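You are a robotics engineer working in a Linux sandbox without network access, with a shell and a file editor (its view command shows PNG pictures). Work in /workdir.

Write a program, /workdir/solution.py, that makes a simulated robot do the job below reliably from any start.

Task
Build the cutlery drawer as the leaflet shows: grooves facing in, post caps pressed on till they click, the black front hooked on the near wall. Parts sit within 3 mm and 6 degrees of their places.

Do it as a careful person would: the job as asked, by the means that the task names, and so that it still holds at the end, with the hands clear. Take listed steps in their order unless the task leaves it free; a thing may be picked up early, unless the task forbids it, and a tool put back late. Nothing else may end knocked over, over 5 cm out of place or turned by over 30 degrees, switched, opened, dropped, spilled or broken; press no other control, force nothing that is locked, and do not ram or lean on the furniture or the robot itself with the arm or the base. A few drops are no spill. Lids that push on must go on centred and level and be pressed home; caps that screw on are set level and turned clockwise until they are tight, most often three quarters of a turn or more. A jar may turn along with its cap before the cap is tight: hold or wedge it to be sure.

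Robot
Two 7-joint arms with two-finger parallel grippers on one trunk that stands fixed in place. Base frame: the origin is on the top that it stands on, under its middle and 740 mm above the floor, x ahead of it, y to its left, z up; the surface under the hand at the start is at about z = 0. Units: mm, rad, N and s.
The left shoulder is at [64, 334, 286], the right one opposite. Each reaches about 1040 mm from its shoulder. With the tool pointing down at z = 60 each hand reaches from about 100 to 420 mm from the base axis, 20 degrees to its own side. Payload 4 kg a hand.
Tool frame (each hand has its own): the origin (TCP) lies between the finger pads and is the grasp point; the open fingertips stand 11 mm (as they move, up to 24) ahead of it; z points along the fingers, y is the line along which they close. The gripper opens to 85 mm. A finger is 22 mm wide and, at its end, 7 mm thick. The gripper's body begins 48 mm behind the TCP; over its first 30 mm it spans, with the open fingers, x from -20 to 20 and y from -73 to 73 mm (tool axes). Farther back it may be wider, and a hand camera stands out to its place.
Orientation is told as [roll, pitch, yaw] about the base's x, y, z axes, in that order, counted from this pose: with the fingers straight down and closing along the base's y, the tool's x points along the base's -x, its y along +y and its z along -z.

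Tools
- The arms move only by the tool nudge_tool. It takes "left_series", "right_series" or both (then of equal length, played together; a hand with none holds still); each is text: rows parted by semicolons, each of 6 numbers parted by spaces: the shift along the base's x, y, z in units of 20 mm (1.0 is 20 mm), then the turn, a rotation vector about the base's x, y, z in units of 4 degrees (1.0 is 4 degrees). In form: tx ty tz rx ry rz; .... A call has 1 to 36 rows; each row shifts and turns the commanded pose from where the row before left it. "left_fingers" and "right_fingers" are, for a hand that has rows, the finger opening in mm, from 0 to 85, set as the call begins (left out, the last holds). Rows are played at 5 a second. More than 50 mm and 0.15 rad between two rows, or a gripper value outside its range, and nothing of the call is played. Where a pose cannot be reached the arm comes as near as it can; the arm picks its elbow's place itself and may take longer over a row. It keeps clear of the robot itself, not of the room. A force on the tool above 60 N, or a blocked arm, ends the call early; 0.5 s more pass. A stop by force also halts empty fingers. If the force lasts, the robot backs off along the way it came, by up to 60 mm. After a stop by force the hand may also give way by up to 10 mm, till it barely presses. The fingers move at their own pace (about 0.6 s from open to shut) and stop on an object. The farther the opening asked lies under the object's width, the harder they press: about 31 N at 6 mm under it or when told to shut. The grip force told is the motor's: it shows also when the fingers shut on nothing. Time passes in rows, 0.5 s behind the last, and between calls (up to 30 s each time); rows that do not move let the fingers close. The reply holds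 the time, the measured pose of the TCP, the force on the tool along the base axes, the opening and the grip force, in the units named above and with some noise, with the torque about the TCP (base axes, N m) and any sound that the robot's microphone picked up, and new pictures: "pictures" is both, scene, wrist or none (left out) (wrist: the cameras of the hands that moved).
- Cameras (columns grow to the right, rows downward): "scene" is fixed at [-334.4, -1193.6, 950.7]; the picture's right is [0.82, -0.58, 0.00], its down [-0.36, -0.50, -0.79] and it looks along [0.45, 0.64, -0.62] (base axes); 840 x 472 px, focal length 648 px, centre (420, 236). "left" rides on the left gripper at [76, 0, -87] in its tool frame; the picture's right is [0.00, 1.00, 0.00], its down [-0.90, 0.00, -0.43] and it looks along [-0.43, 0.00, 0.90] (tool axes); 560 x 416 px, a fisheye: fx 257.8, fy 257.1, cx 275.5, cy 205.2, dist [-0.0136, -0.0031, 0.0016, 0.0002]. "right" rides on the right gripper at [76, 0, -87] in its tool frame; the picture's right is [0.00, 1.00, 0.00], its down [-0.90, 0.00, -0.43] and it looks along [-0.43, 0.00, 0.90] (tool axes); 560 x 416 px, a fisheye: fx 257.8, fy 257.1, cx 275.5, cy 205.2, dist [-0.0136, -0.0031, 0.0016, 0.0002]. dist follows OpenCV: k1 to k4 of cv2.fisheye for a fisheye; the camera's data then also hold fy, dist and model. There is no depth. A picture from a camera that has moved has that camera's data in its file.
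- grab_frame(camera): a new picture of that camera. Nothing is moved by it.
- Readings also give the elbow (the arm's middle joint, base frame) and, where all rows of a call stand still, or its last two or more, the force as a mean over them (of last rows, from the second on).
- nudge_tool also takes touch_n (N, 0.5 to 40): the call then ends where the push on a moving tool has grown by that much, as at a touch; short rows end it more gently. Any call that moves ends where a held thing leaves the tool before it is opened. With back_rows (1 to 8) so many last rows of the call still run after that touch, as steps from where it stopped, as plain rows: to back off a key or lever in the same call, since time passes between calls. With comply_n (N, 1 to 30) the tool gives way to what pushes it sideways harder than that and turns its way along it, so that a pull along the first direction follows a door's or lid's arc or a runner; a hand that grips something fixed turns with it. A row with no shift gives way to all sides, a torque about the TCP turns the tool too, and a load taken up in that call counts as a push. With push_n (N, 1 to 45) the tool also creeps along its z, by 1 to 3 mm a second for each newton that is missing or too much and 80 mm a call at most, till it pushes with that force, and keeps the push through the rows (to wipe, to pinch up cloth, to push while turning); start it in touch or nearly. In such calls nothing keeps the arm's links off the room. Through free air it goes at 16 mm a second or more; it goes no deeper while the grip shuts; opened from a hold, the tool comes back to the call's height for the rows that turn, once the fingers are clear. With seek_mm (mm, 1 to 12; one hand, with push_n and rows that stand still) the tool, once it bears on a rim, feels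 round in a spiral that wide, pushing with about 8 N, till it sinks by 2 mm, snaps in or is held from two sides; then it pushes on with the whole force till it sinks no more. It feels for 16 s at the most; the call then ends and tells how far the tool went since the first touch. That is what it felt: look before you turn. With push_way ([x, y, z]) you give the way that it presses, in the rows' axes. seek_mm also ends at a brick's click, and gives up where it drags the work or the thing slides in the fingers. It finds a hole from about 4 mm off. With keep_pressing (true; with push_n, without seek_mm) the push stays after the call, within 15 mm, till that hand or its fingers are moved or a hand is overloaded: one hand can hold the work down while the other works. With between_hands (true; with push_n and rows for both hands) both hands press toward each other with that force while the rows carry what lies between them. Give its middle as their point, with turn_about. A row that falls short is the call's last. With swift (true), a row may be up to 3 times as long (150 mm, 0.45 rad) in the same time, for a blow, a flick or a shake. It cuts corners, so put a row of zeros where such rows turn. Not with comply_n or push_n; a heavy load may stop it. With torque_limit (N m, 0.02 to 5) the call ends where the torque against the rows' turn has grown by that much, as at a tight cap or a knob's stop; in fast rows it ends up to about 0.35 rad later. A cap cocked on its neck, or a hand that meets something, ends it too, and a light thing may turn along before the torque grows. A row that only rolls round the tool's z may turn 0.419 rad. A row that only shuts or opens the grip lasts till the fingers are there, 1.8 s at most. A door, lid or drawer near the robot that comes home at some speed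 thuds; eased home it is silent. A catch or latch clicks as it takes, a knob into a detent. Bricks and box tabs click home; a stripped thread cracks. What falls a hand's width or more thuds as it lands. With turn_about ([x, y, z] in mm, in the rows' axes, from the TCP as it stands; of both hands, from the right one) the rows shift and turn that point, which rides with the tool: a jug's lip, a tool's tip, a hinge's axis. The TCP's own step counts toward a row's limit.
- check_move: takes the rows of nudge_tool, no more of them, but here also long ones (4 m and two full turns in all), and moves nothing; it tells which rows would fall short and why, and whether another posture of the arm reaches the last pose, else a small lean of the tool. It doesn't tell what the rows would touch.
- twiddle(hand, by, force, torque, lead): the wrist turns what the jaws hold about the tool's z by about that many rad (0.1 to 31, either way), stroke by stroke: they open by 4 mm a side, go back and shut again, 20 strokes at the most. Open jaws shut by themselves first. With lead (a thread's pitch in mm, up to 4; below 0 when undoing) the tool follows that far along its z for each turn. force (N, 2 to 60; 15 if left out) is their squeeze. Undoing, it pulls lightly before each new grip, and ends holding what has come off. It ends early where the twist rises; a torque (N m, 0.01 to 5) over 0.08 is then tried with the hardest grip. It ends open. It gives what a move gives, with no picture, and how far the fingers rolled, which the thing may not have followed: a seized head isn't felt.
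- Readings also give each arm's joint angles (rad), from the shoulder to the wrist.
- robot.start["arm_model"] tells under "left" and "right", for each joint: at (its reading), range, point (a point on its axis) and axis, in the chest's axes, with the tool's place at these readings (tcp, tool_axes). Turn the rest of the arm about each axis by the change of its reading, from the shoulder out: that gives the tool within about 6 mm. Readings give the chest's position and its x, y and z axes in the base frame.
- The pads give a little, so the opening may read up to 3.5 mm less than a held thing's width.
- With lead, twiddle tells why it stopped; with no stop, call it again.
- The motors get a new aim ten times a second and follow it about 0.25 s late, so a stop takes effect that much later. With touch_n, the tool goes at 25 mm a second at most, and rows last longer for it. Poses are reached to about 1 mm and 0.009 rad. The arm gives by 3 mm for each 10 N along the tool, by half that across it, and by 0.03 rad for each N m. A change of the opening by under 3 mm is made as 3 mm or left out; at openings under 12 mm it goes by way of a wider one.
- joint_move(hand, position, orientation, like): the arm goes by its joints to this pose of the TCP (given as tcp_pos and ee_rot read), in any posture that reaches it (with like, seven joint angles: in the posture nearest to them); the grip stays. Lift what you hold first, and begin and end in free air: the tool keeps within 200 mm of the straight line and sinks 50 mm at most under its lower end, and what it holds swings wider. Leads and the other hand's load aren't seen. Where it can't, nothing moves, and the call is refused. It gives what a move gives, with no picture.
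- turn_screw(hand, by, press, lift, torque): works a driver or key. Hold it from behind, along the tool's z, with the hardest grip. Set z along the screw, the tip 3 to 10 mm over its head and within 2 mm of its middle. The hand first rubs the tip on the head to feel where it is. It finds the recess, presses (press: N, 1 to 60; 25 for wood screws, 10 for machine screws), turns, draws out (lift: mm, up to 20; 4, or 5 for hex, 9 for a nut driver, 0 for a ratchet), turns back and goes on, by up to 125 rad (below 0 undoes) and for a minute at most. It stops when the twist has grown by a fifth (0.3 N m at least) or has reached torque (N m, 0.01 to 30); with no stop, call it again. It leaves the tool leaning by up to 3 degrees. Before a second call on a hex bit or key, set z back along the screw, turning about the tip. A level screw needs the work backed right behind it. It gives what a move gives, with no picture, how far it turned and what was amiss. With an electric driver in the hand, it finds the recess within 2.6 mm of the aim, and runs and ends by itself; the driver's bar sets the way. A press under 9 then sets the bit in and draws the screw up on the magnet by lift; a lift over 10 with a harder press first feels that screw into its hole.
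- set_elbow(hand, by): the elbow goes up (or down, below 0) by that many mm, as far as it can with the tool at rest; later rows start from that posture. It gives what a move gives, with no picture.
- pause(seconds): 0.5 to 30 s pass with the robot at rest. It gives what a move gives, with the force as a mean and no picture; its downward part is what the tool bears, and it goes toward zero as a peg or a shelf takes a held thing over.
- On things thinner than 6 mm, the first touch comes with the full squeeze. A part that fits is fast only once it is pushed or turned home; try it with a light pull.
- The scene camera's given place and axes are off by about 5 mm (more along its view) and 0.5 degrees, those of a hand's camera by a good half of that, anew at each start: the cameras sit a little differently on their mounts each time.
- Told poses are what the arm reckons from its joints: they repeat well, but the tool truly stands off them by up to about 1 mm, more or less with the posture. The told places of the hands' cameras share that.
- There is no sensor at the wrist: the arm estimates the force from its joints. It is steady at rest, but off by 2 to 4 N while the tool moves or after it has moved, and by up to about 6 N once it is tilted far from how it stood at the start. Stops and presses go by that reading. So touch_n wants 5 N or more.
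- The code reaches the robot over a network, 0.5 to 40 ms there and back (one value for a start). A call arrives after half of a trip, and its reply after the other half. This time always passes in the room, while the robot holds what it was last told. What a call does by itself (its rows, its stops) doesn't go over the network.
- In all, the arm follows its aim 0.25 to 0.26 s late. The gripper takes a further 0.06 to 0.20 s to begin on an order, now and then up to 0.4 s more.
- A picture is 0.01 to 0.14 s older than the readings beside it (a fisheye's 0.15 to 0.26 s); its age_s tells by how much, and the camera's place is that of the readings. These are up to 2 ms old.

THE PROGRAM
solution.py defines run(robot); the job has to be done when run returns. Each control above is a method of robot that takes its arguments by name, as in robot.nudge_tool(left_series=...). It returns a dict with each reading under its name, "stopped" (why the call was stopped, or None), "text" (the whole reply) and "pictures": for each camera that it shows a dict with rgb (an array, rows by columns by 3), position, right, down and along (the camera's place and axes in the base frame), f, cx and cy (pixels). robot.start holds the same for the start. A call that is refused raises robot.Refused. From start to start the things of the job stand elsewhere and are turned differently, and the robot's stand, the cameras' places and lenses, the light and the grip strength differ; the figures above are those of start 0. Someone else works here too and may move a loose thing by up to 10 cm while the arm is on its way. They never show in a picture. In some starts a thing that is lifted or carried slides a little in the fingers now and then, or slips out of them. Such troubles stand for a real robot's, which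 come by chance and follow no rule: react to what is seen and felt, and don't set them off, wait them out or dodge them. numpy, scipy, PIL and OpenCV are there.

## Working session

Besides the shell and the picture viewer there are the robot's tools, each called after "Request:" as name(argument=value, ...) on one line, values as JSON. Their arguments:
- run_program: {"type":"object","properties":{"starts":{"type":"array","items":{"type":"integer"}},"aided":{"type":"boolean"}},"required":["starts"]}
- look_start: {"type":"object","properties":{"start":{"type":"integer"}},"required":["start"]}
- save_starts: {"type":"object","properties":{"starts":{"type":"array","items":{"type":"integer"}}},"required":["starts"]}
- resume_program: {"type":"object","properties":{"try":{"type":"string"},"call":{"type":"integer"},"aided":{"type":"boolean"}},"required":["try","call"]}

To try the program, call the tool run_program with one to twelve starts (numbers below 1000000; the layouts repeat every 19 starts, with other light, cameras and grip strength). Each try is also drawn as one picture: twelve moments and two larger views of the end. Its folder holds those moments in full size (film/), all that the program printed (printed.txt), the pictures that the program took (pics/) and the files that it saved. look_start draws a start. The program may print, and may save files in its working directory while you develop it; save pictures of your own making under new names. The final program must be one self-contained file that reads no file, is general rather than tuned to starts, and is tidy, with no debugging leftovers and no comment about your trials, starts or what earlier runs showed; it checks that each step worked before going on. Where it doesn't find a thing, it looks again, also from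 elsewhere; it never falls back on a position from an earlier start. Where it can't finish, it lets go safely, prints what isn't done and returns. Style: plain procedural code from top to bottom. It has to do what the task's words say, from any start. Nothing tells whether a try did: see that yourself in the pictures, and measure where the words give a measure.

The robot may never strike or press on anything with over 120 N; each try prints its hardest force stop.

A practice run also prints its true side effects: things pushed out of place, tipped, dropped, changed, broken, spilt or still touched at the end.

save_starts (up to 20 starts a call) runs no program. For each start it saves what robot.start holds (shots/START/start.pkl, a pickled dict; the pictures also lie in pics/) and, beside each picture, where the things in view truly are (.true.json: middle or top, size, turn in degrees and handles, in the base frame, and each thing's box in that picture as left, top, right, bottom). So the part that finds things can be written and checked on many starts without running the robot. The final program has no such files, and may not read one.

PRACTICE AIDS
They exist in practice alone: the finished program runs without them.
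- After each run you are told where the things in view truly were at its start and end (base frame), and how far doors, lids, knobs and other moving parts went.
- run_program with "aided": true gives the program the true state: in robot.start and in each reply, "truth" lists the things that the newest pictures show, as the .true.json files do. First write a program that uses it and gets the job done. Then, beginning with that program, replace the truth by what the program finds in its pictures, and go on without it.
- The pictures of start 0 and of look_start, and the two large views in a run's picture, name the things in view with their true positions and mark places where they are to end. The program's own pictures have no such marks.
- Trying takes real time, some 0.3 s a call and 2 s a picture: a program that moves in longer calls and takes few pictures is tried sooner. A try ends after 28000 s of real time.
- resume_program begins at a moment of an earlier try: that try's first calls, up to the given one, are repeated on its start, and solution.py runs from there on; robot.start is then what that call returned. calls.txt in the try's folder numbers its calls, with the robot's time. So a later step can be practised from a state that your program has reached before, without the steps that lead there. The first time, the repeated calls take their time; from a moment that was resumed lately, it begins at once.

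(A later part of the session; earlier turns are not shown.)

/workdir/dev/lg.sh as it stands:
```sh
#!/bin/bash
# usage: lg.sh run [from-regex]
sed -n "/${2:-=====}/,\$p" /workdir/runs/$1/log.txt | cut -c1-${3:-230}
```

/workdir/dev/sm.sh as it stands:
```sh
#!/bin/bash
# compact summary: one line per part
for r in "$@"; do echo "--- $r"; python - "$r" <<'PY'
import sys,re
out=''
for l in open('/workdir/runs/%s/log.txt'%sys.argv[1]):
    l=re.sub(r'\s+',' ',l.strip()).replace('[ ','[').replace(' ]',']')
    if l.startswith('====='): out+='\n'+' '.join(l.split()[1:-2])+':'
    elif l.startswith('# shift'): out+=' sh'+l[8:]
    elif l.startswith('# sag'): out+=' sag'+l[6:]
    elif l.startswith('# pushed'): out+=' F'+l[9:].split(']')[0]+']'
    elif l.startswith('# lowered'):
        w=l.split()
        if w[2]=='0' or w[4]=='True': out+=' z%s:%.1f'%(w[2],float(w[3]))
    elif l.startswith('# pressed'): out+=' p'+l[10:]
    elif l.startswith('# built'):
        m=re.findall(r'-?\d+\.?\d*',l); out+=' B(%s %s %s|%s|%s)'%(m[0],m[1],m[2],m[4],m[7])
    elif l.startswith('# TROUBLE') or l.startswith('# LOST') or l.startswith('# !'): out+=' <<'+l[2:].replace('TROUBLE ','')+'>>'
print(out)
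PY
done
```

Request:
run_program(starts=[40,41,42,43,44,45,46,47,48,49,50,51], aided=true)

```text
start 40: the program ran to its end; ended at 732 s after 376 calls; force stops 0; side effects: none; picture: runs/016_start40/film.png
truly, at the start (base frame, mm): long drawer wall middle [290.0, 45.0, 34.0], turned -90.0 degrees; short drawer wall middle [260.0, -480.0, 34.0], turned 180.0 degrees; drawer bin middle [282.0, -768.0, 28.0], turned 160.0 degrees; long drawer wall middle [345.0, 45.0, 34.0], turned -90.0 degrees; short drawer wall middle [260.0, -524.0, 34.0], turned 180.0 degrees; drawer bin middle [400.0, -728.0, 28.0], turned -41.0 degrees; long divider middle [400.0, 45.0, 25.0], turned -90.0 degrees; cross divider middle [260.0, -568.0, 25.0], turned 0.0 degrees; cross divider middle [260.0, -612.0, 25.0], turned 0.0 degrees; cross divider middle [260.0, -656.0, 25.0], turned 0.0 degrees; hook-on drawer front middle [212.0, 45.0, 44.0], turned -90.0 degrees; post cap middle [152.0, -159.0, 8.0], turned -87.0 degrees; post cap middle [164.0, -234.0, 8.0], turned -113.0 degrees; post cap middle [121.0, -265.0, 8.0], turned -90.0 degrees; post cap middle [186.0, -358.0, 8.0], turned -61.0 degrees; drawer leaflet middle [568.0, 23.0, 133.0], turned -91.0 degrees
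truly, at the end (base frame, mm): long drawer wall middle [430.0, -280.0, 42.0], turned -90.0 degrees; short drawer wall middle [341.0, -149.0, 42.0], turned 0.0 degrees; drawer bin middle [297.0, -249.0, 40.0], turned -90.0 degrees; long drawer wall middle [250.0, -280.0, 42.0], turned 90.0 degrees; short drawer wall middle [340.0, -410.0, 42.0], turned 180.0 degrees; drawer bin middle [384.0, -311.0, 40.0], turned -90.0 degrees; long divider middle [341.0, -280.0, 33.0], turned -90.0 degrees; cross divider middle [340.0, -279.0, 33.0], turned 0.0 degrees; cross divider middle [341.0, -344.0, 33.0], turned 0.0 degrees; cross divider middle [341.0, -216.0, 33.0], turned 0.0 degrees; hook-on drawer front middle [226.0, -280.0, 48.0], turned -90.0 degrees; post cap middle [430.0, -410.0, 80.0], turned -176.0 degrees; post cap middle [430.0, -150.0, 80.0], turned -49.0 degrees; post cap middle [250.0, -410.0, 80.0], turned -60.0 degrees; post cap middle [250.0, -150.0, 80.0], turned -60.0 degrees; valve cartridge middle [190.0, 525.0, 26.0], turned -90.0 degrees

start 41: the program ran to its end; ended at 723 s after 362 calls; force stops 0; side effects: none; picture: runs/016_start41/film.png
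truly, at the start (base frame, mm): long drawer wall middle [290.0, 45.0, 34.0], turned -90.0 degrees; short drawer wall middle [260.0, -480.0, 34.0], turned 180.0 degrees; drawer bin middle [424.0, -491.0, 28.0], turned -11.0 degrees; long drawer wall middle [345.0, 45.0, 34.0], turned -90.0 degrees; short drawer wall middle [260.0, -524.0, 34.0], turned 180.0 degrees; drawer bin middle [386.0, -774.0, 28.0], turned -27.0 degrees; long divider middle [400.0, 45.0, 25.0], turned -90.0 degrees; cross divider middle [260.0, -568.0, 25.0], turned 0.0 degrees; cross divider middle [260.0, -612.0, 25.0], turned 0.0 degrees; cross divider middle [260.0, -656.0, 25.0], turned 0.0 degrees; hook-on drawer front middle [212.0, 45.0, 44.0], turned -90.0 degrees; post cap middle [108.0, -201.0, 8.0], turned -162.0 degrees; post cap middle [195.0, -216.0, 8.0], turned -79.0 degrees; post cap middle [146.0, -303.0, 8.0], turned -84.0 degrees; post cap middle [162.0, -416.0, 8.0], turned -121.0 degrees; drawer leaflet middle [569.0, -70.0, 133.0], turned -94.0 degrees
truly, at the end (base frame, mm): long drawer wall middle [430.0, -281.0, 42.0], turned -90.0 degrees; short drawer wall middle [340.0, -149.0, 42.0], turned 0.0 degrees; drawer bin middle [296.0, -248.0, 40.0], turned 90.0 degrees; long drawer wall middle [249.0, -280.0, 42.0], turned 90.0 degrees; short drawer wall middle [339.0, -410.0, 42.0], turned -180.0 degrees; drawer bin middle [384.0, -312.0, 40.0], turned -90.0 degrees; long divider middle [340.0, -280.0, 33.0], turned -90.0 degrees; cross divider middle [340.0, -216.0, 33.0], turned 0.0 degrees; cross divider middle [340.0, -344.0, 33.0], turned 0.0 degrees; cross divider middle [340.0, -280.0, 33.0], turned 0.0 degrees; hook-on drawer front middle [226.0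, -280.0, 48.0], turned -90.0 degrees; post cap middle [249.0, -409.0, 80.0], turned -102.0 degrees; post cap middle [249.0, -149.0, 80.0], turned -81.0 degrees; post cap middle [429.0, -149.0, 80.0], turned -28.0 degrees; post cap middle [429.0, -409.0, 80.0], turned -150.0 degrees; gooseneck spout middle [425.0, 489.0, 95.0], turned 0.0 degrees

start 42: the program ran to its end; ended at 1287 s after 615 calls; force stops 0; side effects: none; picture: runs/016_start42/film.png
truly, at the start (base frame, mm): long drawer wall middle [340.0, 495.0, 34.0], turned -90.0 degrees; short drawer wall middle [310.0, -30.0, 34.0], turned 180.0 degrees; drawer bin middle [442.0, -95.0, 28.0], turned -1.0 degrees; long drawer wall middle [395.0, 495.0, 34.0], turned -90.0 degrees; short drawer wall middle [310.0, -74.0, 34.0], turned 180.0 degrees; drawer bin middle [153.0, -211.0, 28.0], turned -90.0 degrees; long divider middle [450.0, 495.0, 25.0], turned -90.0 degrees; cross divider middle [310.0, -118.0, 25.0], turned 0.0 degrees; cross divider middle [310.0, -162.0, 25.0], turned 0.0 degrees; cross divider middle [310.0, -206.0, 25.0], turned 0.0 degrees; hook-on drawer front middle [262.0, 495.0, 44.0], turned -90.0 degrees; post cap middle [226.0, 284.0, 8.0], turned -103.0 degrees; post cap middle [186.0, 221.0, 8.0], turned -55.0 degrees; post cap middle [260.0, 53.0, 8.0], turned -96.0 degrees; post cap middle [154.0, 131.0, 8.0], turned -96.0 degrees; drawer bottom middle [390.0, 170.0, 40.0], turned -90.0 degrees
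truly, at the end (base frame, mm): long drawer wall middle [299.0, 171.0, 42.0], turned 90.0 degrees; short drawer wall middle [389.0, 41.0, 42.0], turned -180.0 degrees; drawer bin middle [346.0, 204.0, 40.0], turned 90.0 degrees; long drawer wall middle [480.0, 171.0, 42.0], turned -90.0 degrees; short drawer wall middle [391.0, 301.0, 42.0], turned 0.0 degrees; drawer bin middle [434.0, 139.0, 40.0], turned -90.0 degrees; long divider middle [390.0, 171.0, 33.0], turned -90.0 degrees; cross divider middle [390.0, 107.0, 33.0], turned 0.0 degrees; cross divider middle [390.0, 235.0, 33.0], turned 0.0 degrees; cross divider middle [390.0, 171.0, 33.0], turned 180.0 degrees; hook-on drawer front middle [275.0, 171.0, 47.0], turned -90.0 degrees; post cap middle [480.0, 40.0, 80.0], turned -133.0 degrees; post cap middle [300.0, 41.0, 80.0], turned -73.0 degrees; post cap middle [300.0, 301.0, 80.0], turned -40.0 degrees; post cap middle [480.0, 300.0, 80.0], turned -93.0 degrees; trim bell middle [250.0, 825.0, 17.0], turned -90.0 degrees

start 43: the program ran to its end; ended at 791 s after 391 calls; force stops 0; side effects: none; picture: runs/016_start43/film.png
truly, at the start (base frame, mm): long drawer wall middle [290.0, 545.0, 34.0], turned -90.0 degrees; short drawer wall middle [260.0, 20.0, 34.0], turned 180.0 degrees; drawer bin middle [14.0, 123.0, 28.0], turned -39.0 degrees; long drawer wall middle [345.0, 545.0, 34.0], turned -90.0 degrees; short drawer wall middle [260.0, -24.0, 34.0], turned 180.0 degrees; drawer bin middle [415.0, -135.0, 28.0], turned -157.0 degrees; long divider middle [400.0, 545.0, 25.0], turned -90.0 degrees; cross divider middle [260.0, -68.0, 25.0], turned 0.0 degrees; cross divider middle [260.0, -112.0, 25.0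], turned 0.0 degrees; cross divider middle [260.0, -156.0, 25.0], turned 0.0 degrees; hook-on drawer front middle [212.0, 545.0, 44.0], turned -90.0 degrees; post cap middle [194.0, 288.0, 8.0], turned -56.0 degrees; post cap middle [122.0, 232.0, 8.0], turned -64.0 degrees; post cap middle [192.0, 204.0, 8.0], turned -114.0 degrees; post cap middle [132.0, 178.0, 8.0], turned 116.0 degrees; drawer leaflet middle [591.0, 460.0, 133.0], turned -90.0 degrees
truly, at the end (base frame, mm): long drawer wall middle [249.0, 221.0, 42.0], turned 90.0 degrees; short drawer wall middle [339.0, 90.0, 42.0], turned -180.0 degrees; drawer bin middle [296.0, 252.0, 40.0], turned -90.0 degrees; long drawer wall middle [430.0, 220.0, 42.0], turned -90.0 degrees; short drawer wall middle [340.0, 351.0, 42.0], turned 0.0 degrees; drawer bin middle [384.0, 187.0, 40.0], turned -90.0 degrees; long divider middle [340.0, 220.0, 33.0], turned -90.0 degrees; cross divider middle [339.0, 156.0, 33.0], turned 0.0 degrees; cross divider middle [340.0, 220.0, 33.0], turned 0.0 degrees; cross divider middle [340.0, 285.0, 33.0], turned 0.0 degrees; hook-on drawer front middle [225.0, 220.0, 47.0], turned -90.0 degrees; post cap middle [430.0, 90.0, 80.0], turned -86.0 degrees; post cap middle [249.0, 350.0, 80.0], turned -94.0 degrees; post cap middle [250.0, 90.0, 80.0], turned -117.0 degrees; post cap middle [429.0, 350.0, 80.0], turned -125.0 degrees; side sprayer middle [423.0, 850.0, 73.0], turned -90.0 degrees

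start 44: the program ran to its end; ended at 901 s after 461 calls; force stops 0; side effects: none; picture: runs/016_start44/film.png
truly, at the start (base frame, mm): long drawer wall middle [340.0, 495.0, 34.0], turned -90.0 degrees; short drawer wall middle [310.0, -30.0, 34.0], turned 180.0 degrees; drawer bin middle [290.0, -308.0, 28.0], turned -108.0 degrees; long drawer wall middle [395.0, 495.0, 34.0], turned -90.0 degrees; short drawer wall middle [310.0, -74.0, 34.0], turned 180.0 degrees; drawer bin middle [455.0, -91.0, 28.0], turned 21.0 degrees; long divider middle [450.0, 495.0, 25.0], turned -90.0 degrees; cross divider middle [310.0, -118.0, 25.0], turned 0.0 degrees; cross divider middle [310.0, -162.0, 25.0], turned 0.0 degrees; cross divider middle [310.0, -206.0, 25.0], turned 0.0 degrees; hook-on drawer front middle [262.0, 495.0, 44.0], turned -90.0 degrees; post cap middle [225.0, 283.0, 8.0], turned -93.0 degrees; post cap middle [200.0, 222.0, 8.0], turned -83.0 degrees; post cap middle [261.0, 240.0, 8.0], turned -92.0 degrees; post cap middle [164.0, 103.0, 8.0], turned -114.0 degrees; drawer bottom middle [390.0, 170.0, 40.0], turned -90.0 degrees
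truly, at the end (base frame, mm): long drawer wall middle [359.0, 494.0, 58.0], turned 90.0 degrees; short drawer wall middle [450.0, 364.0, 58.0], turned -180.0 degrees; drawer bin middle [290.0, -308.0, 28.0], turned -108.0 degrees; long drawer wall middle [540.0, 493.0, 58.0], turned -90.0 degrees; short drawer wall middle [449.0, 625.0, 58.0], turned 0.0 degrees; drawer bin middle [455.0, -91.0, 28.0], turned 21.0 degrees; long divider middle [449.0, 493.0, 49.0], turned -90.0 degrees; cross divider middle [310.0, -118.0, 25.0], turned 0.0 degrees; cross divider middle [310.0, -162.0, 25.0], turned 0.0 degrees; cross divider middle [310.0, -206.0, 25.0], turned 0.0 degrees; hook-on drawer front middle [262.0, 495.0, 44.0], turned -90.0 degrees; post cap middle [225.0, 283.0, 8.0], turned -93.0 degrees; post cap middle [200.0, 222.0, 8.0], turned -83.0 degrees; post cap middle [261.0, 240.0, 8.0], turned -92.0 degrees; post cap middle [164.0, 103.0, 8.0], turned -114.0 degrees; trim bell middle [250.0, 825.0, 17.0], turned -90.0 degrees
Not done: the fingers met something on their way to the long divider
Not built in: long divider, cross divider, cross divider, cross divider, bin, bin, post cap, post cap, post cap, post cap, front

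start 45: the program ran to its end; ended at 701 s after 370 calls; force stops 0; side effects: none; picture: runs/016_start45/film.png
truly, at the start (base frame, mm): long drawer wall middle [290.0, 45.0, 34.0], turned -90.0 degrees; short drawer wall middle [260.0, -480.0, 34.0], turned 180.0 degrees; drawer bin middle [416.0, -493.0, 28.0], turned -174.0 degrees; long drawer wall middle [345.0, 45.0, 34.0], turned -90.0 degrees; short drawer wall middle [260.0, -524.0, 34.0], turned 180.0 degrees; drawer bin middle [323.0, -748.0, 28.0], turned -81.0 degrees; long divider middle [400.0, 45.0, 25.0], turned -90.0 degrees; cross divider middle [260.0, -568.0, 25.0], turned 0.0 degrees; cross divider middle [260.0, -612.0, 25.0], turned 0.0 degrees; cross divider middle [260.0, -656.0, 25.0], turned 0.0 degrees; hook-on drawer front middle [212.0, 45.0, 44.0], turned -90.0 degrees; post cap middle [145.0, -170.0, 8.0], turned -56.0 degrees; post cap middle [162.0, -232.0, 8.0], turned -77.0 degrees; post cap middle [108.0, -254.0, 8.0], turned 173.0 degrees; post cap middle [185.0, -336.0, 8.0], turned -95.0 degrees; drawer leaflet middle [576.0, -10.0, 133.0], turned -95.0 degrees
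truly, at the end (base frame, mm): long drawer wall middle [431.0, -281.0, 42.0], turned -90.0 degrees; short drawer wall middle [340.0, -150.0, 42.0], turned 0.0 degrees; drawer bin middle [311.0, -258.0, 82.0], turned -85.0 degrees; long drawer wall middle [250.0, -280.0, 42.0], turned 90.0 degrees; short drawer wall middle [340.0, -410.0, 42.0], turned 180.0 degrees; drawer bin middle [384.0, -312.0, 40.0], turned -90.0 degrees; long divider middle [340.0, -280.0, 33.0], turned -90.0 degrees; cross divider middle [341.0, -280.0, 33.0], turned 0.0 degrees; cross divider middle [341.0, -216.0, 33.0], turned 0.0 degrees; cross divider middle [340.0, -345.0, 33.0], turned 0.0 degrees; hook-on drawer front middle [212.0, 45.0, 44.0], turned -90.0 degrees; post cap middle [145.0, -170.0, 8.0], turned -56.0 degrees; post cap middle [162.0, -232.0, 8.0], turned -77.0 degrees; post cap middle [108.0, -254.0, 8.0], turned 173.0 degrees; post cap middle [185.0, -336.0, 8.0], turned -95.0 degrees; gooseneck spout middle [425.0, 489.0, 95.0], turned 0.0 degrees
Not done: the right hand did not get there (it fell short)
Not built in: bin, post cap, post cap, post cap, post cap, front

start 46: the program ran to its end; ended at 719 s after 361 calls; force stops 0; side effects: none; picture: runs/016_start46/film.png
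truly, at the start (base frame, mm): long drawer wall middle [290.0, 45.0, 34.0], turned -90.0 degrees; short drawer wall middle [260.0, -480.0, 34.0], turned 180.0 degrees; drawer bin middle [413.0, -540.0, 28.0], turned -84.0 degrees; long drawer wall middle [345.0, 45.0, 34.0], turned -90.0 degrees; short drawer wall middle [260.0, -524.0, 34.0], turned 180.0 degrees; drawer bin middle [254.0, -754.0, 28.0], turned -67.0 degrees; long divider middle [400.0, 45.0, 25.0], turned -90.0 degrees; cross divider middle [260.0, -568.0, 25.0], turned 0.0 degrees; cross divider middle [260.0, -612.0, 25.0], turned 0.0 degrees; cross divider middle [260.0, -656.0, 25.0], turned 0.0 degrees; hook-on drawer front middle [212.0, 45.0, 44.0], turned -90.0 degrees; post cap middle [142.0, -183.0, 8.0], turned -72.0 degrees; post cap middle [208.0, -260.0, 8.0], turned -95.0 degrees; post cap middle [127.0, -231.0, 8.0], turned -22.0 degrees; post cap middle [138.0, -389.0, 8.0], turned 156.0 degrees; drawer leaflet middle [584.0, 16.0, 133.0], turned -91.0 degrees
truly, at the end (base frame, mm): long drawer wall middle [430.0, -281.0, 42.0], turned -90.0 degrees; short drawer wall middle [340.0, -150.0, 42.0], turned 0.0 degrees; drawer bin middle [384.0, -312.0, 40.0], turned -90.0 degrees; long drawer wall middle [249.0, -279.0, 42.0], turned 90.0 degrees; short drawer wall middle [339.0, -410.0, 42.0], turned 180.0 degrees; drawer bin middle [296.0, -248.0, 40.0], turned -90.0 degrees; long divider middle [340.0, -280.0, 33.0], turned -90.0 degrees; cross divider middle [340.0, -344.0, 33.0], turned -1.0 degrees; cross divider middle [340.0, -280.0, 33.0], turned 0.0 degrees; cross divider middle [340.0, -216.0, 33.0], turned -1.0 degrees; hook-on drawer front middle [226.0,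 -281.0, 47.0], turned -90.0 degrees; post cap middle [249.0, -410.0, 80.0], turned -13.0 degrees; post cap middle [250.0, -150.0, 80.0], turned -95.0 degrees; post cap middle [430.0, -150.0, 80.0], turned 39.0 degrees; post cap middle [429.0, -410.0, 80.0], turned 125.0 degrees; gooseneck spout middle [425.0, 489.0, 95.0], turned 0.0 degrees

start 47: the program ran to its end; ended at 536 s after 269 calls; force stops 0; side effects: none; picture: runs/016_start47/film.png
truly, at the start (base frame, mm): long drawer wall middle [340.0, 495.0, 34.0], turned -90.0 degrees; short drawer wall middle [310.0, -30.0, 34.0], turned 180.0 degrees; drawer bin middle [448.0, -88.0, 28.0], turned 1.0 degrees; long drawer wall middle [395.0, 495.0, 34.0], turned -90.0 degrees; short drawer wall middle [310.0, -74.0, 34.0], turned 180.0 degrees; drawer bin middle [460.0, -310.0, 28.0], turned 167.0 degrees; long divider middle [450.0, 495.0, 25.0], turned -90.0 degrees; cross divider middle [310.0, -118.0, 25.0], turned 0.0 degrees; cross divider middle [310.0, -162.0, 25.0], turned 0.0 degrees; cross divider middle [310.0, -206.0, 25.0], turned 0.0 degrees; hook-on drawer front middle [262.0, 495.0, 44.0], turned -90.0 degrees; post cap middle [161.0, 169.0, 8.0], turned -54.0 degrees; post cap middle [235.0, 280.0, 8.0], turned -95.0 degrees; post cap middle [245.0, 85.0, 8.0], turned -60.0 degrees; post cap middle [183.0, 56.0, 8.0], turned 136.0 degrees; side sprayer middle [473.0, 800.0, 73.0], turned -90.0 degrees
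truly, at the end (base frame, mm): long drawer wall middle [360.0, 497.0, 58.0], turned 90.0 degrees; short drawer wall middle [450.0, 365.0, 58.0], turned 180.0 degrees; drawer bin middle [448.0, -88.0, 28.0], turned 1.0 degrees; long drawer wall middle [540.0, 494.0, 58.0], turned -90.0 degrees; short drawer wall middle [451.0, 626.0, 58.0], turned 0.0 degrees; drawer bin middle [460.0, -310.0, 28.0], turned 167.0 degrees; long divider middle [450.0, 495.0, 49.0], turned -90.0 degrees; cross divider middle [310.0, -118.0, 25.0], turned 0.0 degrees; cross divider middle [310.0, -162.0, 25.0], turned 0.0 degrees; cross divider middle [310.0, -206.0, 25.0], turned 0.0 degrees; hook-on drawer front middle [262.0, 495.0, 44.0], turned -90.0 degrees; post cap middle [161.0, 169.0, 8.0], turned -54.0 degrees; post cap middle [235.0, 280.0, 8.0], turned -95.0 degrees; post cap middle [245.0, 85.0, 8.0], turned -60.0 degrees; post cap middle [183.0, 56.0, 8.0], turned 136.0 degrees; trim bell middle [250.0, 825.0, 17.0], turned -90.0 degrees
Not done: the fingers met something on their way to the long divider
Not built in: long divider, cross divider, cross divider, cross divider, bin, bin, post cap, post cap, post cap, post cap, front

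start 48: the program ran to its end; ended at 749 s after 381 calls; force stops 0; side effects: none; picture: runs/016_start48/film.png
truly, at the start (base frame, mm): long drawer wall middle [340.0, 495.0, 34.0], turned -90.0 degrees; short drawer wall middle [310.0, -30.0, 34.0], turned 180.0 degrees; drawer bin middle [375.0, -308.0, 28.0], turned -91.0 degrees; long drawer wall middle [395.0, 495.0, 34.0], turned -90.0 degrees; short drawer wall middle [310.0, -74.0, 34.0], turned 180.0 degrees; drawer bin middle [462.0, -172.0, 28.0], turned -52.0 degrees; long divider middle [450.0, 495.0, 25.0], turned -90.0 degrees; cross divider middle [310.0, -118.0, 25.0], turned 0.0 degrees; cross divider middle [310.0, -162.0, 25.0], turned 0.0 degrees; cross divider middle [310.0, -206.0, 25.0], turned 0.0 degrees; hook-on drawer front middle [262.0, 495.0, 44.0], turned -90.0 degrees; post cap middle [137.0, 142.0, 8.0], turned -5.0 degrees; post cap middle [236.0, 276.0, 8.0], turned -84.0 degrees; post cap middle [185.0, 169.0, 8.0], turned -104.0 degrees; post cap middle [247.0, 190.0, 8.0], turned -104.0 degrees; drawer leaflet middle [642.0, 382.0, 133.0], turned -89.0 degrees
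truly, at the end (base frame, mm): long drawer wall middle [299.0, 171.0, 42.0], turned 90.0 degrees; short drawer wall middle [389.0, 40.0, 42.0], turned 180.0 degrees; drawer bin middle [346.0, 203.0, 40.0], turned -90.0 degrees; long drawer wall middle [480.0, 169.0, 42.0], turned -90.0 degrees; short drawer wall middle [391.0, 300.0, 42.0], turned 0.0 degrees; drawer bin middle [434.0, 139.0, 40.0], turned -90.0 degrees; long divider middle [390.0, 170.0, 33.0], turned -90.0 degrees; cross divider middle [390.0, 170.0, 33.0], turned 180.0 degrees; cross divider middle [390.0, 234.0, 33.0], turned 0.0 degrees; cross divider middle [389.0, 106.0, 33.0], turned 0.0 degrees; hook-on drawer front middle [276.0, 171.0, 48.0], turned -90.0 degrees; post cap middle [480.0, 300.0, 80.0], turned 58.0 degrees; post cap middle [300.0, 40.0, 80.0], turned -111.0 degrees; post cap middle [300.0, 300.0, 80.0], turned -166.0 degrees; post cap middle [480.0, 40.0, 80.0], turned -134.0 degrees; trim bell middle [250.0, 825.0, 17.0], turned -90.0 degrees

start 49: the program ran to its end; ended at 974 s after 497 calls; force stops 0; side effects: none; picture: runs/016_start49/film.png
truly, at the start (base frame, mm): long drawer wall middle [340.0, 495.0, 34.0], turned -90.0 degrees; short drawer wall middle [310.0, -30.0, 34.0], turned 180.0 degrees; drawer bin middle [472.0, -184.0, 28.0], turned 9.0 degrees; long drawer wall middle [395.0, 495.0, 34.0], turned -90.0 degrees; short drawer wall middle [310.0, -74.0, 34.0], turned 180.0 degrees; drawer bin middle [387.0, -319.0, 28.0], turned -179.0 degrees; long divider middle [450.0, 495.0, 25.0], turned -90.0 degrees; cross divider middle [310.0, -118.0, 25.0], turned 0.0 degrees; cross divider middle [310.0, -162.0, 25.0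], turned 0.0 degrees; cross divider middle [310.0, -206.0, 25.0], turned 0.0 degrees; hook-on drawer front middle [262.0, 495.0, 44.0], turned -90.0 degrees; post cap middle [178.0, 145.0, 8.0], turned -99.0 degrees; post cap middle [242.0, 233.0, 8.0], turned -143.0 degrees; post cap middle [251.0, 129.0, 8.0], turned -76.0 degrees; post cap middle [214.0, 63.0, 8.0], turned -129.0 degrees; drawer bottom middle [390.0, 170.0, 40.0], turned -90.0 degrees
truly, at the end (base frame, mm): long drawer wall middle [299.0, 171.0, 42.0], turned 90.0 degrees; short drawer wall middle [389.0, 301.0, 42.0], turned 0.0 degrees; drawer bin middle [433.0, 140.0, 40.0], turned 90.0 degrees; long drawer wall middle [480.0, 171.0, 42.0], turned -90.0 degrees; short drawer wall middle [388.0, 40.0, 42.0], turned 180.0 degrees; drawer bin middle [346.0, 203.0, 40.0], turned -90.0 degrees; long divider middle [389.0, 171.0, 33.0], turned -90.0 degrees; cross divider middle [389.0, 235.0, 33.0], turned 0.0 degrees; cross divider middle [389.0, 172.0, 33.0], turned -180.0 degrees; cross divider middle [389.0, 107.0, 33.0], turned 0.0 degrees; hook-on drawer front middle [275.0, 171.0, 47.0], turned -90.0 degrees; post cap middle [479.0, 41.0, 80.0], turned -129.0 degrees; post cap middle [299.0, 301.0, 80.0], turned -144.0 degrees; post cap middle [299.0, 41.0, 80.0], turned -76.0 degrees; post cap middle [479.0, 301.0, 80.0], turned -73.0 degrees; trim bell middle [250.0, 825.0, 17.0], turned -90.0 degrees

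start 50: the program ran to its end; ended at 702 s after 362 calls; force stops 0; side effects: none; picture: runs/016_start50/film.png
truly, at the start (base frame, mm): long drawer wall middle [340.0, 495.0, 34.0], turned -90.0 degrees; short drawer wall middle [310.0, -30.0, 34.0], turned 180.0 degrees; drawer bin middle [464.0, -142.0, 28.0], turned -84.0 degrees; long drawer wall middle [394.0, 460.0, 34.0], turned -90.0 degrees; short drawer wall middle [310.0, -74.0, 34.0], turned 180.0 degrees; drawer bin middle [448.0, -282.0, 28.0], turned -180.0 degrees; long divider middle [450.0, 495.0, 25.0], turned -90.0 degrees; cross divider middle [310.0, -118.0, 25.0], turned 0.0 degrees; cross divider middle [310.0, -162.0, 25.0], turned 0.0 degrees; cross divider middle [310.0, -206.0, 25.0], turned 0.0 degrees; hook-on drawer front middle [262.0, 495.0, 44.0], turned -90.0 degrees; post cap middle [161.0, 238.0, 8.0], turned -84.0 degrees; post cap middle [239.0, 241.0, 8.0], turned 156.0 degrees; post cap middle [189.0, 178.0, 8.0], turned -96.0 degrees; post cap middle [213.0, 37.0, 8.0], turned -101.0 degrees; drawer leaflet middle [634.0, 400.0, 133.0], turned -95.0 degrees
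truly, at the end (base frame, mm): long drawer wall middle [300.0, 171.0, 42.0], turned 90.0 degrees; short drawer wall middle [390.0, 40.0, 42.0], turned -180.0 degrees; drawer bin middle [347.0, 203.0, 40.0], turned -90.0 degrees; long drawer wall middle [481.0, 170.0, 42.0], turned -90.0 degrees; short drawer wall middle [391.0, 301.0, 42.0], turned 0.0 degrees; drawer bin middle [435.0, 139.0, 40.0], turned -90.0 degrees; long divider middle [391.0, 171.0, 33.0], turned -90.0 degrees; cross divider middle [391.0, 235.0, 33.0], turned 0.0 degrees; cross divider middle [391.0, 170.0, 33.0], turned 180.0 degrees; cross divider middle [390.0, 106.0, 33.0], turned 0.0 degrees; hook-on drawer front middle [276.0, 171.0, 47.0], turned -90.0 degrees; post cap middle [300.0, 300.0, 80.0], turned -140.0 degrees; post cap middle [480.0, 40.0, 80.0], turned 126.0 degrees; post cap middle [300.0, 40.0, 80.0], turned -132.0 degrees; post cap middle [480.0, 300.0, 80.0], turned -42.0 degrees; trim bell middle [250.0, 825.0, 17.0], turned -90.0 degrees

start 51: the program ran to its end; ended at 734 s after 376 calls; force stops 0; side effects: none; picture: runs/016_start51/film.png
truly, at the start (base frame, mm): long drawer wall middle [340.0, 495.0, 34.0], turned -90.0 degrees; short drawer wall middle [310.0, -30.0, 34.0], turned 180.0 degrees; drawer bin middle [462.0, -76.0, 28.0], turned 19.0 degrees; long drawer wall middle [395.0, 495.0, 34.0], turned -90.0 degrees; short drawer wall middle [310.0, -74.0, 34.0], turned 180.0 degrees; drawer bin middle [346.0, -304.0, 28.0], turned 165.0 degrees; long divider middle [450.0, 495.0, 25.0], turned -90.0 degrees; cross divider middle [310.0, -118.0, 25.0], turned 0.0 degrees; cross divider middle [310.0, -162.0, 25.0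], turned 0.0 degrees; cross divider middle [310.0, -206.0, 25.0], turned 0.0 degrees; hook-on drawer front middle [262.0, 495.0, 44.0], turned -90.0 degrees; post cap middle [193.0, 260.0, 8.0], turned -90.0 degrees; post cap middle [171.0, 165.0, 8.0], turned -93.0 degrees; post cap middle [242.0, 152.0, 8.0], turned -122.0 degrees; post cap middle [260.0, 219.0, 8.0], turned -4.0 degrees; side sprayer middle [473.0, 800.0, 73.0], turned -90.0 degrees
truly, at the end (base frame, mm): long drawer wall middle [300.0, 171.0, 42.0], turned 90.0 degrees; short drawer wall middle [390.0, 40.0, 42.0], turned 180.0 degrees; drawer bin middle [347.0, 203.0, 40.0], turned 90.0 degrees; long drawer wall middle [481.0, 170.0, 42.0], turned -90.0 degrees; short drawer wall middle [391.0, 301.0, 42.0], turned 0.0 degrees; drawer bin middle [435.0, 138.0, 40.0], turned -90.0 degrees; long divider middle [391.0, 170.0, 33.0], turned -90.0 degrees; cross divider middle [391.0, 235.0, 33.0], turned 0.0 degrees; cross divider middle [391.0, 171.0, 33.0], turned 180.0 degrees; cross divider middle [390.0, 106.0, 33.0], turned 0.0 degrees; hook-on drawer front middle [277.0, 172.0, 48.0], turned -90.0 degrees; post cap middle [300.0, 41.0, 80.0], turned -121.0 degrees; post cap middle [301.0, 301.0, 80.0], turned -153.0 degrees; post cap middle [481.0, 300.0, 80.0], turned -92.0 degrees; post cap middle [480.0, 40.0, 80.0], turned -35.0 degrees; trim bell middle [250.0, 825.0, 17.0], turned -90.0 degrees
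```

```bash
cd /workdir; dev/sm.sh 016_start44 016_start47 016_start45 016_start42 016_start49 016_start43 | cut -c1-420
```

```text
--- 016_start44

0 long wall 81.6: sh0.74 sag0.92 F[-0.6 1.3] z0:-0.3 B(-0.8 -0. -0.2|0.37|0.96)
1 long wall 134.8: sh-0.49 sag0.74 F[-4.4 1.1] z0:36.8 z0:32.3 z0:27.9 z0:23.7 <<the long wall does not go into its place>> F[1.2 2.4] z0:-1.8 sh0.9 sag0.92 F[-1.2 -2.1] z0:34.0 z0:31.4 z0:27.8 z0:23.8 <<the long wall does not go into its place>> F[0. 0.4] z0:-2.2 sh0.08 sag0.92 F[-0.3 0.5] z0:-0.3 B(0.1 0.2 -0.3|0.41|0.97)
2 short wall 386.9: sh-1.61 sag0.79 F[0. 3.7] z0:-0.8 B(-0.9 -0.2 0.2|-0.21|0.84)
3 short wall 428.6: sh0.17 sag0.59 F[-0.8 3.5] z0:0.2 B(-0.2 -0.4 -0.4|0.02|0.93)
4 long divider 461.3: sh1.17 sag1.66 F[0.1 1.7] z0:29.9 z0:24.4 z0:21.3 z0:20.5 <<the long divider does not go into its place>> z10.0:48.0 z0:46.0 z0:46.2 z0:24.4 z0:23.7 <<the long divider is not clearly seen>> <<the fingers met something on their way to the long divider>> <<the long divider is not clearly seen>> <<the fingers met something on their way to the long divider>> <<the fingers met something on their way 
--- 016_start47

0 long wall 80.0: sh0.5 sag0.74 F[1.1 0.9] z0:-0.0 B(-1. -0.3 -0.6|-0.56|0.94)
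1 long wall 131.0: sh-0.08 sag0.74 F[1.4 0.4] z0:0.0 B(0.1 0.5 -0.|0.28|0.98)
2 short wall 169.9: sh-0.09 sag0.81 F[-0.2 1.] z0:0.6 B(-0.5 -0.6 -0.8|-0.06|0.91)
3 short wall 219.1: sh-0.35 sag0.2 F[0.2 2.5] z0:-0.3 B(0.4 -0.1 -1.|0.28|0.93)
4 long divider 253.2: sh0.6 sag1.31 F[0.6 -3.8] z0:28.9 z0:23.0 z0:21.7 z0:19.6 <<the long divider does not go into its place>> z10.0:50.1 z0:46.8 z0:46.0 z0:23.5 z0:23.0 <<the fingers met something on their way to the long divider>> <<the fingers met something on their way to the long divider>> <<the fingers met something on their way to the long divider>> <<the fingers met something on their way to the long divider
--- 016_start45

0 long wall 82.8: sh-0.24 sag0.54 F[0.2 -0.1] z0:-0.0 B(0. -0.3 -0.2|0.41|0.97)
1 long wall 143.4: sh0.17 sag1.12 F[-4.3 1.] z0:-0.4 B(0.2 0.3 0.1|0.12|0.98)
2 short wall 198.1: sh-0.62 sag0.97 F[-0.4 0.2] z0:-0.7 B(0.1 -0.5 -0.8|-0.13|0.9)
3 short wall 242.5: sh-0.17 sag0.39 F[-1.4 0.1] z0:-0.3 B(0.7 -0.3 -0.6|-0.06|0.89)
4 long divider 278.2: sh1.24 sag0.91 F[0.1 0.8] z0:0.0 B(0.3 -0.3 -0.|-0.06|0.92)
5 cross divider 314.3: sh0.0 sag0.22 F[-0.7 -0.7] z0:-0.3 B(-0. -0. 0.9|-0.51|0.91)
6 cross divider 351.7: sh0.23 sag0.0 F[0.5 0.3] z0:-0.2 B(-0.1 -0.4 1.9|-0.89|0.83)
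7 cross divider 385.8: sh-0.23 sag0.22 F[0.2 0.] z0:-0.3 B(-0.7 -0.3 0.8|0.65|0.93)
8 bin 423.5: <<the right hand did not get there (stopped in row 6 (right hand): the held thing left the tool; the commanded pose is now the measured one)>> <<LOST [298. -254. 108.]>> sag0.0 F[-0.5 -0.9] F[0.4 1.1] z0:0.0 B(-0.4 -0.6 -1.9|-0.25|1.0)
9 bin 492.6: <<no bin was found that a hand can take to its place>> <<no bin was found that a hand can take to its place>> <<no bin was found that a hand can take to its place>> <<no bin was found that a hand can take to its place>> <<the right hand did not get there (it fell short)>> <<no bin was found that a hand can take to its place>> <<no bin was found that a hand can take to its place>> <<the right hand did not
--- 016_start42

0 long wall 78.7: <<the long wall is not in the fingers>> <<LOST [394. 495. 105.]>> sh-0.25 sag0.93 F[-1.9 -1.2] z0:-0.7 B(-0.6 -0.5 -0.9|-0.17|0.96)
1 long wall 148.6: sh0.08 sag0.19 F[1.6 -1.5] z0:-0.5 B(0.2 -0.1 -1.1|0.09|0.95)
2 short wall 188.9: sh1.23 sag0.59 F[-2.4 0.6] z0:-0.1 B(0.3 -0.7 -1.6|-0.06|0.76)
3 short wall 237.4: sh-0.35 sag24.09 sh0.35 sag28.44 sh-0.18 sag0.99 F[-0.5 -0.1] z0:-0.7 B(0. -0.1 -1.4|0.04|0.97)
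4 long divider 275.0: <<the long divider is not in the fingers>> <<LOST [451. 494. 105.]>> sh1.2 sag18.26 sh1.37 sag18.29 sh1.03 sag18.27 <<the long divider has slid in the fingers>> z10.0:19.8 z0:19.7 z0:18.6 z0:17.6 z0:16.8 sh0.17 sag0.94 F[1.6 0.8] z0:-0.4 B(0.5 0.1 -1.6|-0.4|0.83)
5 cross divider 413.9: sh-2.25 sag9.71 sh6.52 sag5.4 sh-2.4 sag9.71 <<the cross divider has slid in the fingers>> F[-0.7 1.1] z0:2.9 sh-7.3 sag2.88 F[-1.3 -0.3] z0:45.1 z0:34.0 z0:32.9 z0:31.0 <<the cross divider does not go into its place>> F[-1.4 -0.1] z0:-1.0 sh3.64 sag1.1 F[-3.2 1.8] z0:20.4 z0:-0.5 B(-0.1 0.1 0.8|-0.01|0.85)
6 cross divider 607.8: sh7.73 sag2.76 F[0.9 -2.5] z0:22.0 z0:20.3 z0:19.4 z0:18.3 <<the cross divider does not go into its place>> F[1. 0.5] z0:3.1 sh0.89 sag0.91 F[0.7 1.3] z0:19.7 z0:-0.9 B(-0.2 -0.2 0.1|-0.13|0.87)
7 cross divider 768.1: sh6.7 sag2.35 F[-0.2 0.7] z0:21.4 z0:20.2 z0:19.3 z0:18.4 <<the cross divider does not go into its place>> F[-1. 2.1] z0:1.9 sh-1.38 sag0.69 F[-2.4 0.2] z0:-0.2 B(-0.3 0.3 1.9|0.69|0.92)
8 bin 903.0: sag0.0 F[0.3 0.7] F[0.9 0.8] z0:-0.5 B(1.2 0.4 2.8|-0.79|1.0)
9 bin 951.4: sag0.0 F[0.4 1.8] F[-2.1 1.9] z0:-0.4 B(-0.5 -1.3 -1.8|-0.63|0.99)
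10 post cap 997.5: sag0.0 p-5.18 [-1.6 0.3] B(-1.2 -0.1 0.9|0.|0.79)
11 post cap 1037.8: sag0.0 p-4.44 [-1.7 -0.8] B(0.2 -0. 0.4|0.|0.83)
12 post cap 1092.7: sag0.0 p-2.95 [-0.7 -1.] B(-0.7 -0.1 0.6|0.|0.85)
13 post cap 1137.9: <<the right hand did not get there (stopped in row 1 (right hand): the held thing left the tool; the commanded pose is now the measured one)>> <<LOST [185. 220. 106.]>> sag0.0 p-3.5 [-1.1 0.7] B(-0.5 0.1 -0.4|0.|0.82)
14 front 1224.2: <<the front is not in the fingers>> <<LOST [265. 494. 84.]>> sag0.0 F[1.4 0.2] z0:0.1 B(-0.2 -1.3 0.6|1.23|0.84)
--- 016_start49

0 long wall 80.1: <<the long wall is not in the fingers>> <<LOST [396. 496. 91.]>> sh-0.08 sag0.55 F[-0.7 0.5] z0:0.0 B(-0. -0.2 -0.8|0.05|0.96)
1 long wall 150.0: <<the long wall is not in the fingers>> <<LOST [342. 495. 98.]>> <<the long wall is not in the fingers>> <<LOST [342. 494. 86.]>> sh0.81 sag0.18 F[-2.7 -0.8] z0:-0.2 B(-0. -0.2 -0.8|0.75|0.98)
2 short wall 224.4: sh0.5 sag0.0 F[-1.1 -1.1] z0:-0.3 B(-0.7 -1. -1.8|0.2|0.9)
3 short wall 265.6: sh-0.5 sag0.2 F[-1.1 1.1] z0:-0.3 B(0.6 -0.6 -0.6|0.14|0.93)
4 long divider 298.9: sh0.75 sag2.7 F[-0.6 0.4] z0:4.2 B(-0.1 0.1 0.7|-0.62|0.87)
5 cross divider 336.5: sh-0.31 sag0.23 F[0.8 -0.2] z0:46.1 z0:32.3 z0:26.0 z0:21.8 <<the cross divider does not go into its place>> F[2.6 -1.2] z0:-2.6 sh0.16 sag0.45 F[0.1 -0.3] z0:-0.3 B(-0.4 -1.1 1.1|0.01|0.91)
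6 cross divider 479.3: sh0.16 sag0.45 F[-0.3 0.5] z0:19.1 z0:-0.9 B(0.1 0.6 -1.2|-0.55|0.9)
7 cross divider 529.1: sh-1.18 sag0.45 F[-0.3 -0.5] z0:-0.7 B(-0.3 -0.5 -0.8|1.54|0.94)
8 bin 562.9: sag0.0 F[-1.1 0.8] F[-0.2 0.3] z0:-0.5 B(-0.5 -0.6 -0.6|0.37|0.98)
9 bin 621.6: <<the bin is not in the fingers>> <<LOST [471. -186. 100.]>> sag0.0 F[-2.4 -0.3] F[-0.3 -0.2] z0:-0.5 B(0.4 0.1 -1.4|0.41|1.0)
10 post cap 683.9: sag0.0 p-1.95 [-0.4 1.4] B(-0. -0.1 0.5|0.|0.85)
11 post cap 731.8: sag0.0 p-4.07 [-1.7 0.6] B(-0.6 -0. -0.3|0.|0.91)
12 post cap 778.0: <<the post cap is not in the fingers>> <<LOST [586. -502. 101.]>> sag0.0 p-3.16 [-0.2 0.7] B(-0.1 -0. 0.7|0.|0.91)
13 post cap 848.8: <<no post cap was found that a hand can take to its place>> sag0.0 p-3.51 [-0.9 0.2] B(-0.4 -0. 0.5|0.|0.91)
14 front 929.5: sag0.0 F[0.5 0.5] z0:0.2 B(0.1 -1.4 0.4|0.82|0.83)
--- 016_start43

0 long wall 82.5: sh0.18 sag0.57 F[-2.8 -1.3] z0:0.1 B(-0.2 -0. -1.2|-0.51|0.96)
1 long wall 133.6: sh1.03 sag0.38 F[1. 1.3] z0:0.1 B(-0.1 -0.1 -0.8|0.52|0.96)
2 short wall 176.5: sh0.09 sag1.45 F[1.3 1.2] z0:0.0 B(0.2 -0.8 -0.7|-0.05|0.87)
3 short wall 218.3: sh-0.65 sag1.68 F[0.5 -0.1] z0:0.2 B(0.5 -0.1 -0.8|0.11|0.98)
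4 long divider 251.9: sh1.17 sag0.96 F[1.2 0.1] z0:-0.0 B(-0.7 -0.1 0.1|-0.08|0.9)
5 cross divider 289.7: sh0.25 sag0.69 F[-1.3 -0.8] z0:-0.0 B(-0. -0.4 2.3|-0.37|0.75)
6 cross divider 325.2: sh0.34 sag0.91 F[0.5 0.9] z0:0.1 B(0. -0.1 1.3|-1.24|0.91)
7 cross divider 360.9: sh4.02 sag1.78 F[-0.9 -1.5] z0:21.1 z0:19.3 z0:16.9 z0:15.3 <<the cross divider does not go into its place>> F[-2.1 0.5] z0:1.1 sh0.08 sag0.45 F[0. -0.3] z0:0.0 B(-0.7 0.4 0.6|1.26|0.92)
8 bin 497.1: sag0.0 F[0.1 1.3] F[0. -1.5] z0:-0.2 B(0.1 -0.5 2.3|-0.1|1.0)
9 bin 542.3: sag0.0 F[-1.1 0.4] F[0.6 -0.6] z0:-0.1 B(-0.5 1.2 -1.4|0.53|1.0)
10 post cap 588.0: sag0.0 p0.58 [0.6 1.] B(-0.2 -0.5 0.5|0.|0.82)
11 post cap 626.1: sag0.0 p-3.31 [-0.6 -0.5] B(-0.1 0. 0.1|0.|0.83)
12 post cap 675.4: sag0.0 p-3.17 [-1.1 1.2] B(0.5 0. -0.|0.|0.88)
13 post cap 714.7: sag0.0 p-4.55 [1.3 -1.2] B(0.9 0.3 0.1|0.|0.69)
14 front 739.4: sag0.0 F[0.9 -0.1] z0:0.8 B(0.4 -1.5 0.3|-0.3|0.79)
```

```bash
cd /workdir && dev/lg.sh 016_start47 "===== 4 " 235 | sed 's/{.touch_n.: \([0-9]*\)} .*stopped.*/T\1 STOP/' | sed -n 8,48p
```

```text
  261.6 l 2 to [450.2 494.3  74.2] err [-0.8  0.3 -0.1] [ 0.1  0.3 -0.1] F [0.6, 0.8, -0.3] M [0.04, 0.06, 0.1] w 25.9 E 132  
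  263.3 l 6 to [450.2 494.3  46.2] err [ 0.4  0.1 -0.4] [ 0.   0.3 -0.1] F [0.1, 1.3, 1.3] M [-0.12, 0.03, 0.13] w 25.9 E 134 {'touch_n': 7} 
  264.8 l 3 to [450.2 494.3  46.2] err [ 0.4  0.1 -0.4] [-0.2 -0.1 -0.1] F [1.3, 1.4, -0.4] M [-0.24, 0.11, 0.02] w 6.0 E 133  
  266.6 l 6 to [450.2 494.3 146.2] err [ 0.3 -0.5  0.4] [ 0.1  0.1 -0. ] F [-0.6, 2.8, -2.9] M [-0.31, -0.15, -0.16] w 6.0 E 129  
# elbow [-58. 112.  27.]
  270.8 l 10 to [389.8 170.5 136.9] err [ 0.1 -0.4 -0.2] [-0.1  0.  -0. ] F [-0.5, -0.9, -1.3] M [0.15, -0.05, 0.0] w 6.0 E 29  
  view 29 take_aim true-est [ 0.5 -0.7  0.2] tilt 0 foot [95.0, 137.0]
# held [0.   0.66 0.  ] [0.   0.   0.09] 86 0.94
# shift 0.6
# sag 1.31
# drawer [ 0.7  0.1 -0.1] [-0.  -0.  -0.1] 910 0.91 [-1.1 -0.1 -0.   0.2 -0.5 -0.5  0.  -0. ]
  273.2 l 5 to [390.  170.3 116.7] err [0.1 0.7 0.2] [-0.1 -0.   0.1] F [0.7, 2.1, -1.5] M [-0.23, 0.14, 0.08] w 6.0 E 30 {'touch_n': 12} 
# lowered 60 63.02 False
  283.8 l 48 to [390.  170.3 104.4] err [-0.4 -1.7  1.1] [-0.6 -0.1  0.1] F [1.3, -1.7, 4.5] M [-0.24, 0.18, 0.08] w 6.0 E 30  
# pushed [ 0.6 -3.8] -8.38
  285.7 l 10 to [390.  169.2  56.7] err [-1.3  0.8 26.1] [-0.1 -0.   0.1] F [2.0, 1.8, 2.1] M [-0.1, 0.33, 0.1] w 6.0 E 31 T12 STOP
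# lowered 0 28.92 True
  296.3 l 48 to [390.  169.2  76.8] err [ 0.9 -0.1  3.2] [-0.3  0.   0.1] F [-1.1, 1.7, 4.1] M [-0.22, -0.03, -0.06] w 6.0 E 32  
  297.4 l 5 to [390.  169.2  56.7] err [ 0.2  0.2 20.2] [ 0.1  0.1 -0. ] F [-0.3, 0.6, -4.1] M [0.12, 0.03, 0.11] w 6.0 E 33 T12 STOP
# lowered 0 23.02 True
  308.1 l 48 to [390.  169.2  70.9] err [0.9 0.  5.6] [-0.2 -0.2 -0. ] F [0.3, 2.6, 8.6] M [-0.25, 0.0, -0.01] w 6.0 E 33  
  309.1 l 3 to [390.  169.2  56.7] err [ 0.4  0.  18.9] [-0.  -0.1 -0. ] F [0.2, 1.5, -0.3] M [-0.12, -0.01, 0.03] w 6.0 E 34 T12 STOP
# lowered 0 21.72 True
  319.7 l 48 to [390.  169.2  69.6] err [0.8 0.4 5. ] [-0.4  0.   0. ] F [-2.2, 3.0, 9.6] M [-0.28, -0.14, -0.07] w 6.0 E 34  
  320.8 l 3 to [390.  169.2  56.7] err [ 0.1  0.6 16.8] [-0.2  0.1  0. ] F [-2.1, 2.2, -0.8] M [-0.15, -0.27, -0.02] w 6.0 E 34 T12 STOP
# lowered 0 19.62 True
  331.4 l 48 to [390.  169.2  67.5] err [0.7 0.  5.1] [-0.5 -0.1 -0. ] F [-0.6, 3.3, 7.8] M [-0.25, -0.07, -0.02] w 6.0 E 34  
# TROUBLE the long divider does not go into its place
  334.1 l 11 to [390.  169.2 170.8] err [-0.1  0.1  1.2] [-0.3  0.  -0.1] F [0.5, 1.7, -13.9] M [-0.21, -0.05, -0.29] w 6.0 E 31  
  336.4 l 8 to [449.9 493.8 170.8] err [0.3 1.2 1.1] [ 0.5 -0.2  0.2] F [0.5, 0.6, -11.8] M [0.01, -0.08, -0.09] w 6.0 E 55  
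  337.7 l 4 to [449.9 493.8  95.8] err [ 0.8 -0.   1.4] [-0.7 -0.1 -0.1] F [1.2, 2.6, -7.5] M [-0.36, 0.03, 0.14] w 6.0 E 59  
  338.8 l 8 to [449.9 493.8  58.6] err [-0.1  0.1 37.3] [-0.5  0.  -0.1] F [1.0, 1.0, -14.6] M [-0.08, 0.12, -0.1] w 6.0 E 59 T12 STOP
# lowered 10.0 50.1 True
  349.4 l 48 to [449.9 493.8  89.9] err [0.6 0.1 6.3] [ 0.3 -0.   0.1] F [-1.1, -2.8, 2.7] M [0.12, -0.06, 0.06] w 6.0 E 60  
  350.6 l 9 to [449.9 493.8  48.6] err [-0.4 -1.  44. ] [0.2 0.2 0.1] F [-1.7, -0.1, -12.3] M [0.07, -0.29, -0.16] w 6.0 E 60 T12 STOP
# lowered 0 46.8 True
  361.2 l 48 to [449.9 493.8  86.6] err [1.  1.3 7.8] [-0.3 -0.4  0.2] F [-0.8, 1.9, 5.0] M [-0.29, 0.01, -0.03] w 6.0 E 58  
  362.3 l 8 to [449.9 493.8  48.6] err [ 0.3  0.6 43.2] [-0.2 -0.2  0.1] F [0.0, 2.7, -9.8] M [-0.35, -0.11, -0.1] w 6.0 E 60 T12 STOP
# lowered 0 46.0 True
  372.9 l 48 to [449.9 493.8  85.8] err [0.5 0.8 8.1] [-0.3 -0.1  0. ] F [0.4, 1.4, 5.2] M [-0.32, 0.18, -0.03] w 6.0 E 59  
  375.0 l 8 to [449.9 493.8  48.6] err [ 0.5 -0.1 20.7] [ 0.5 -0.1  0. ] F [-1.3, 0.5, -0.5] M [0.0, -0.2, -0.12] w 6.0 E 60 T12 STOP
```

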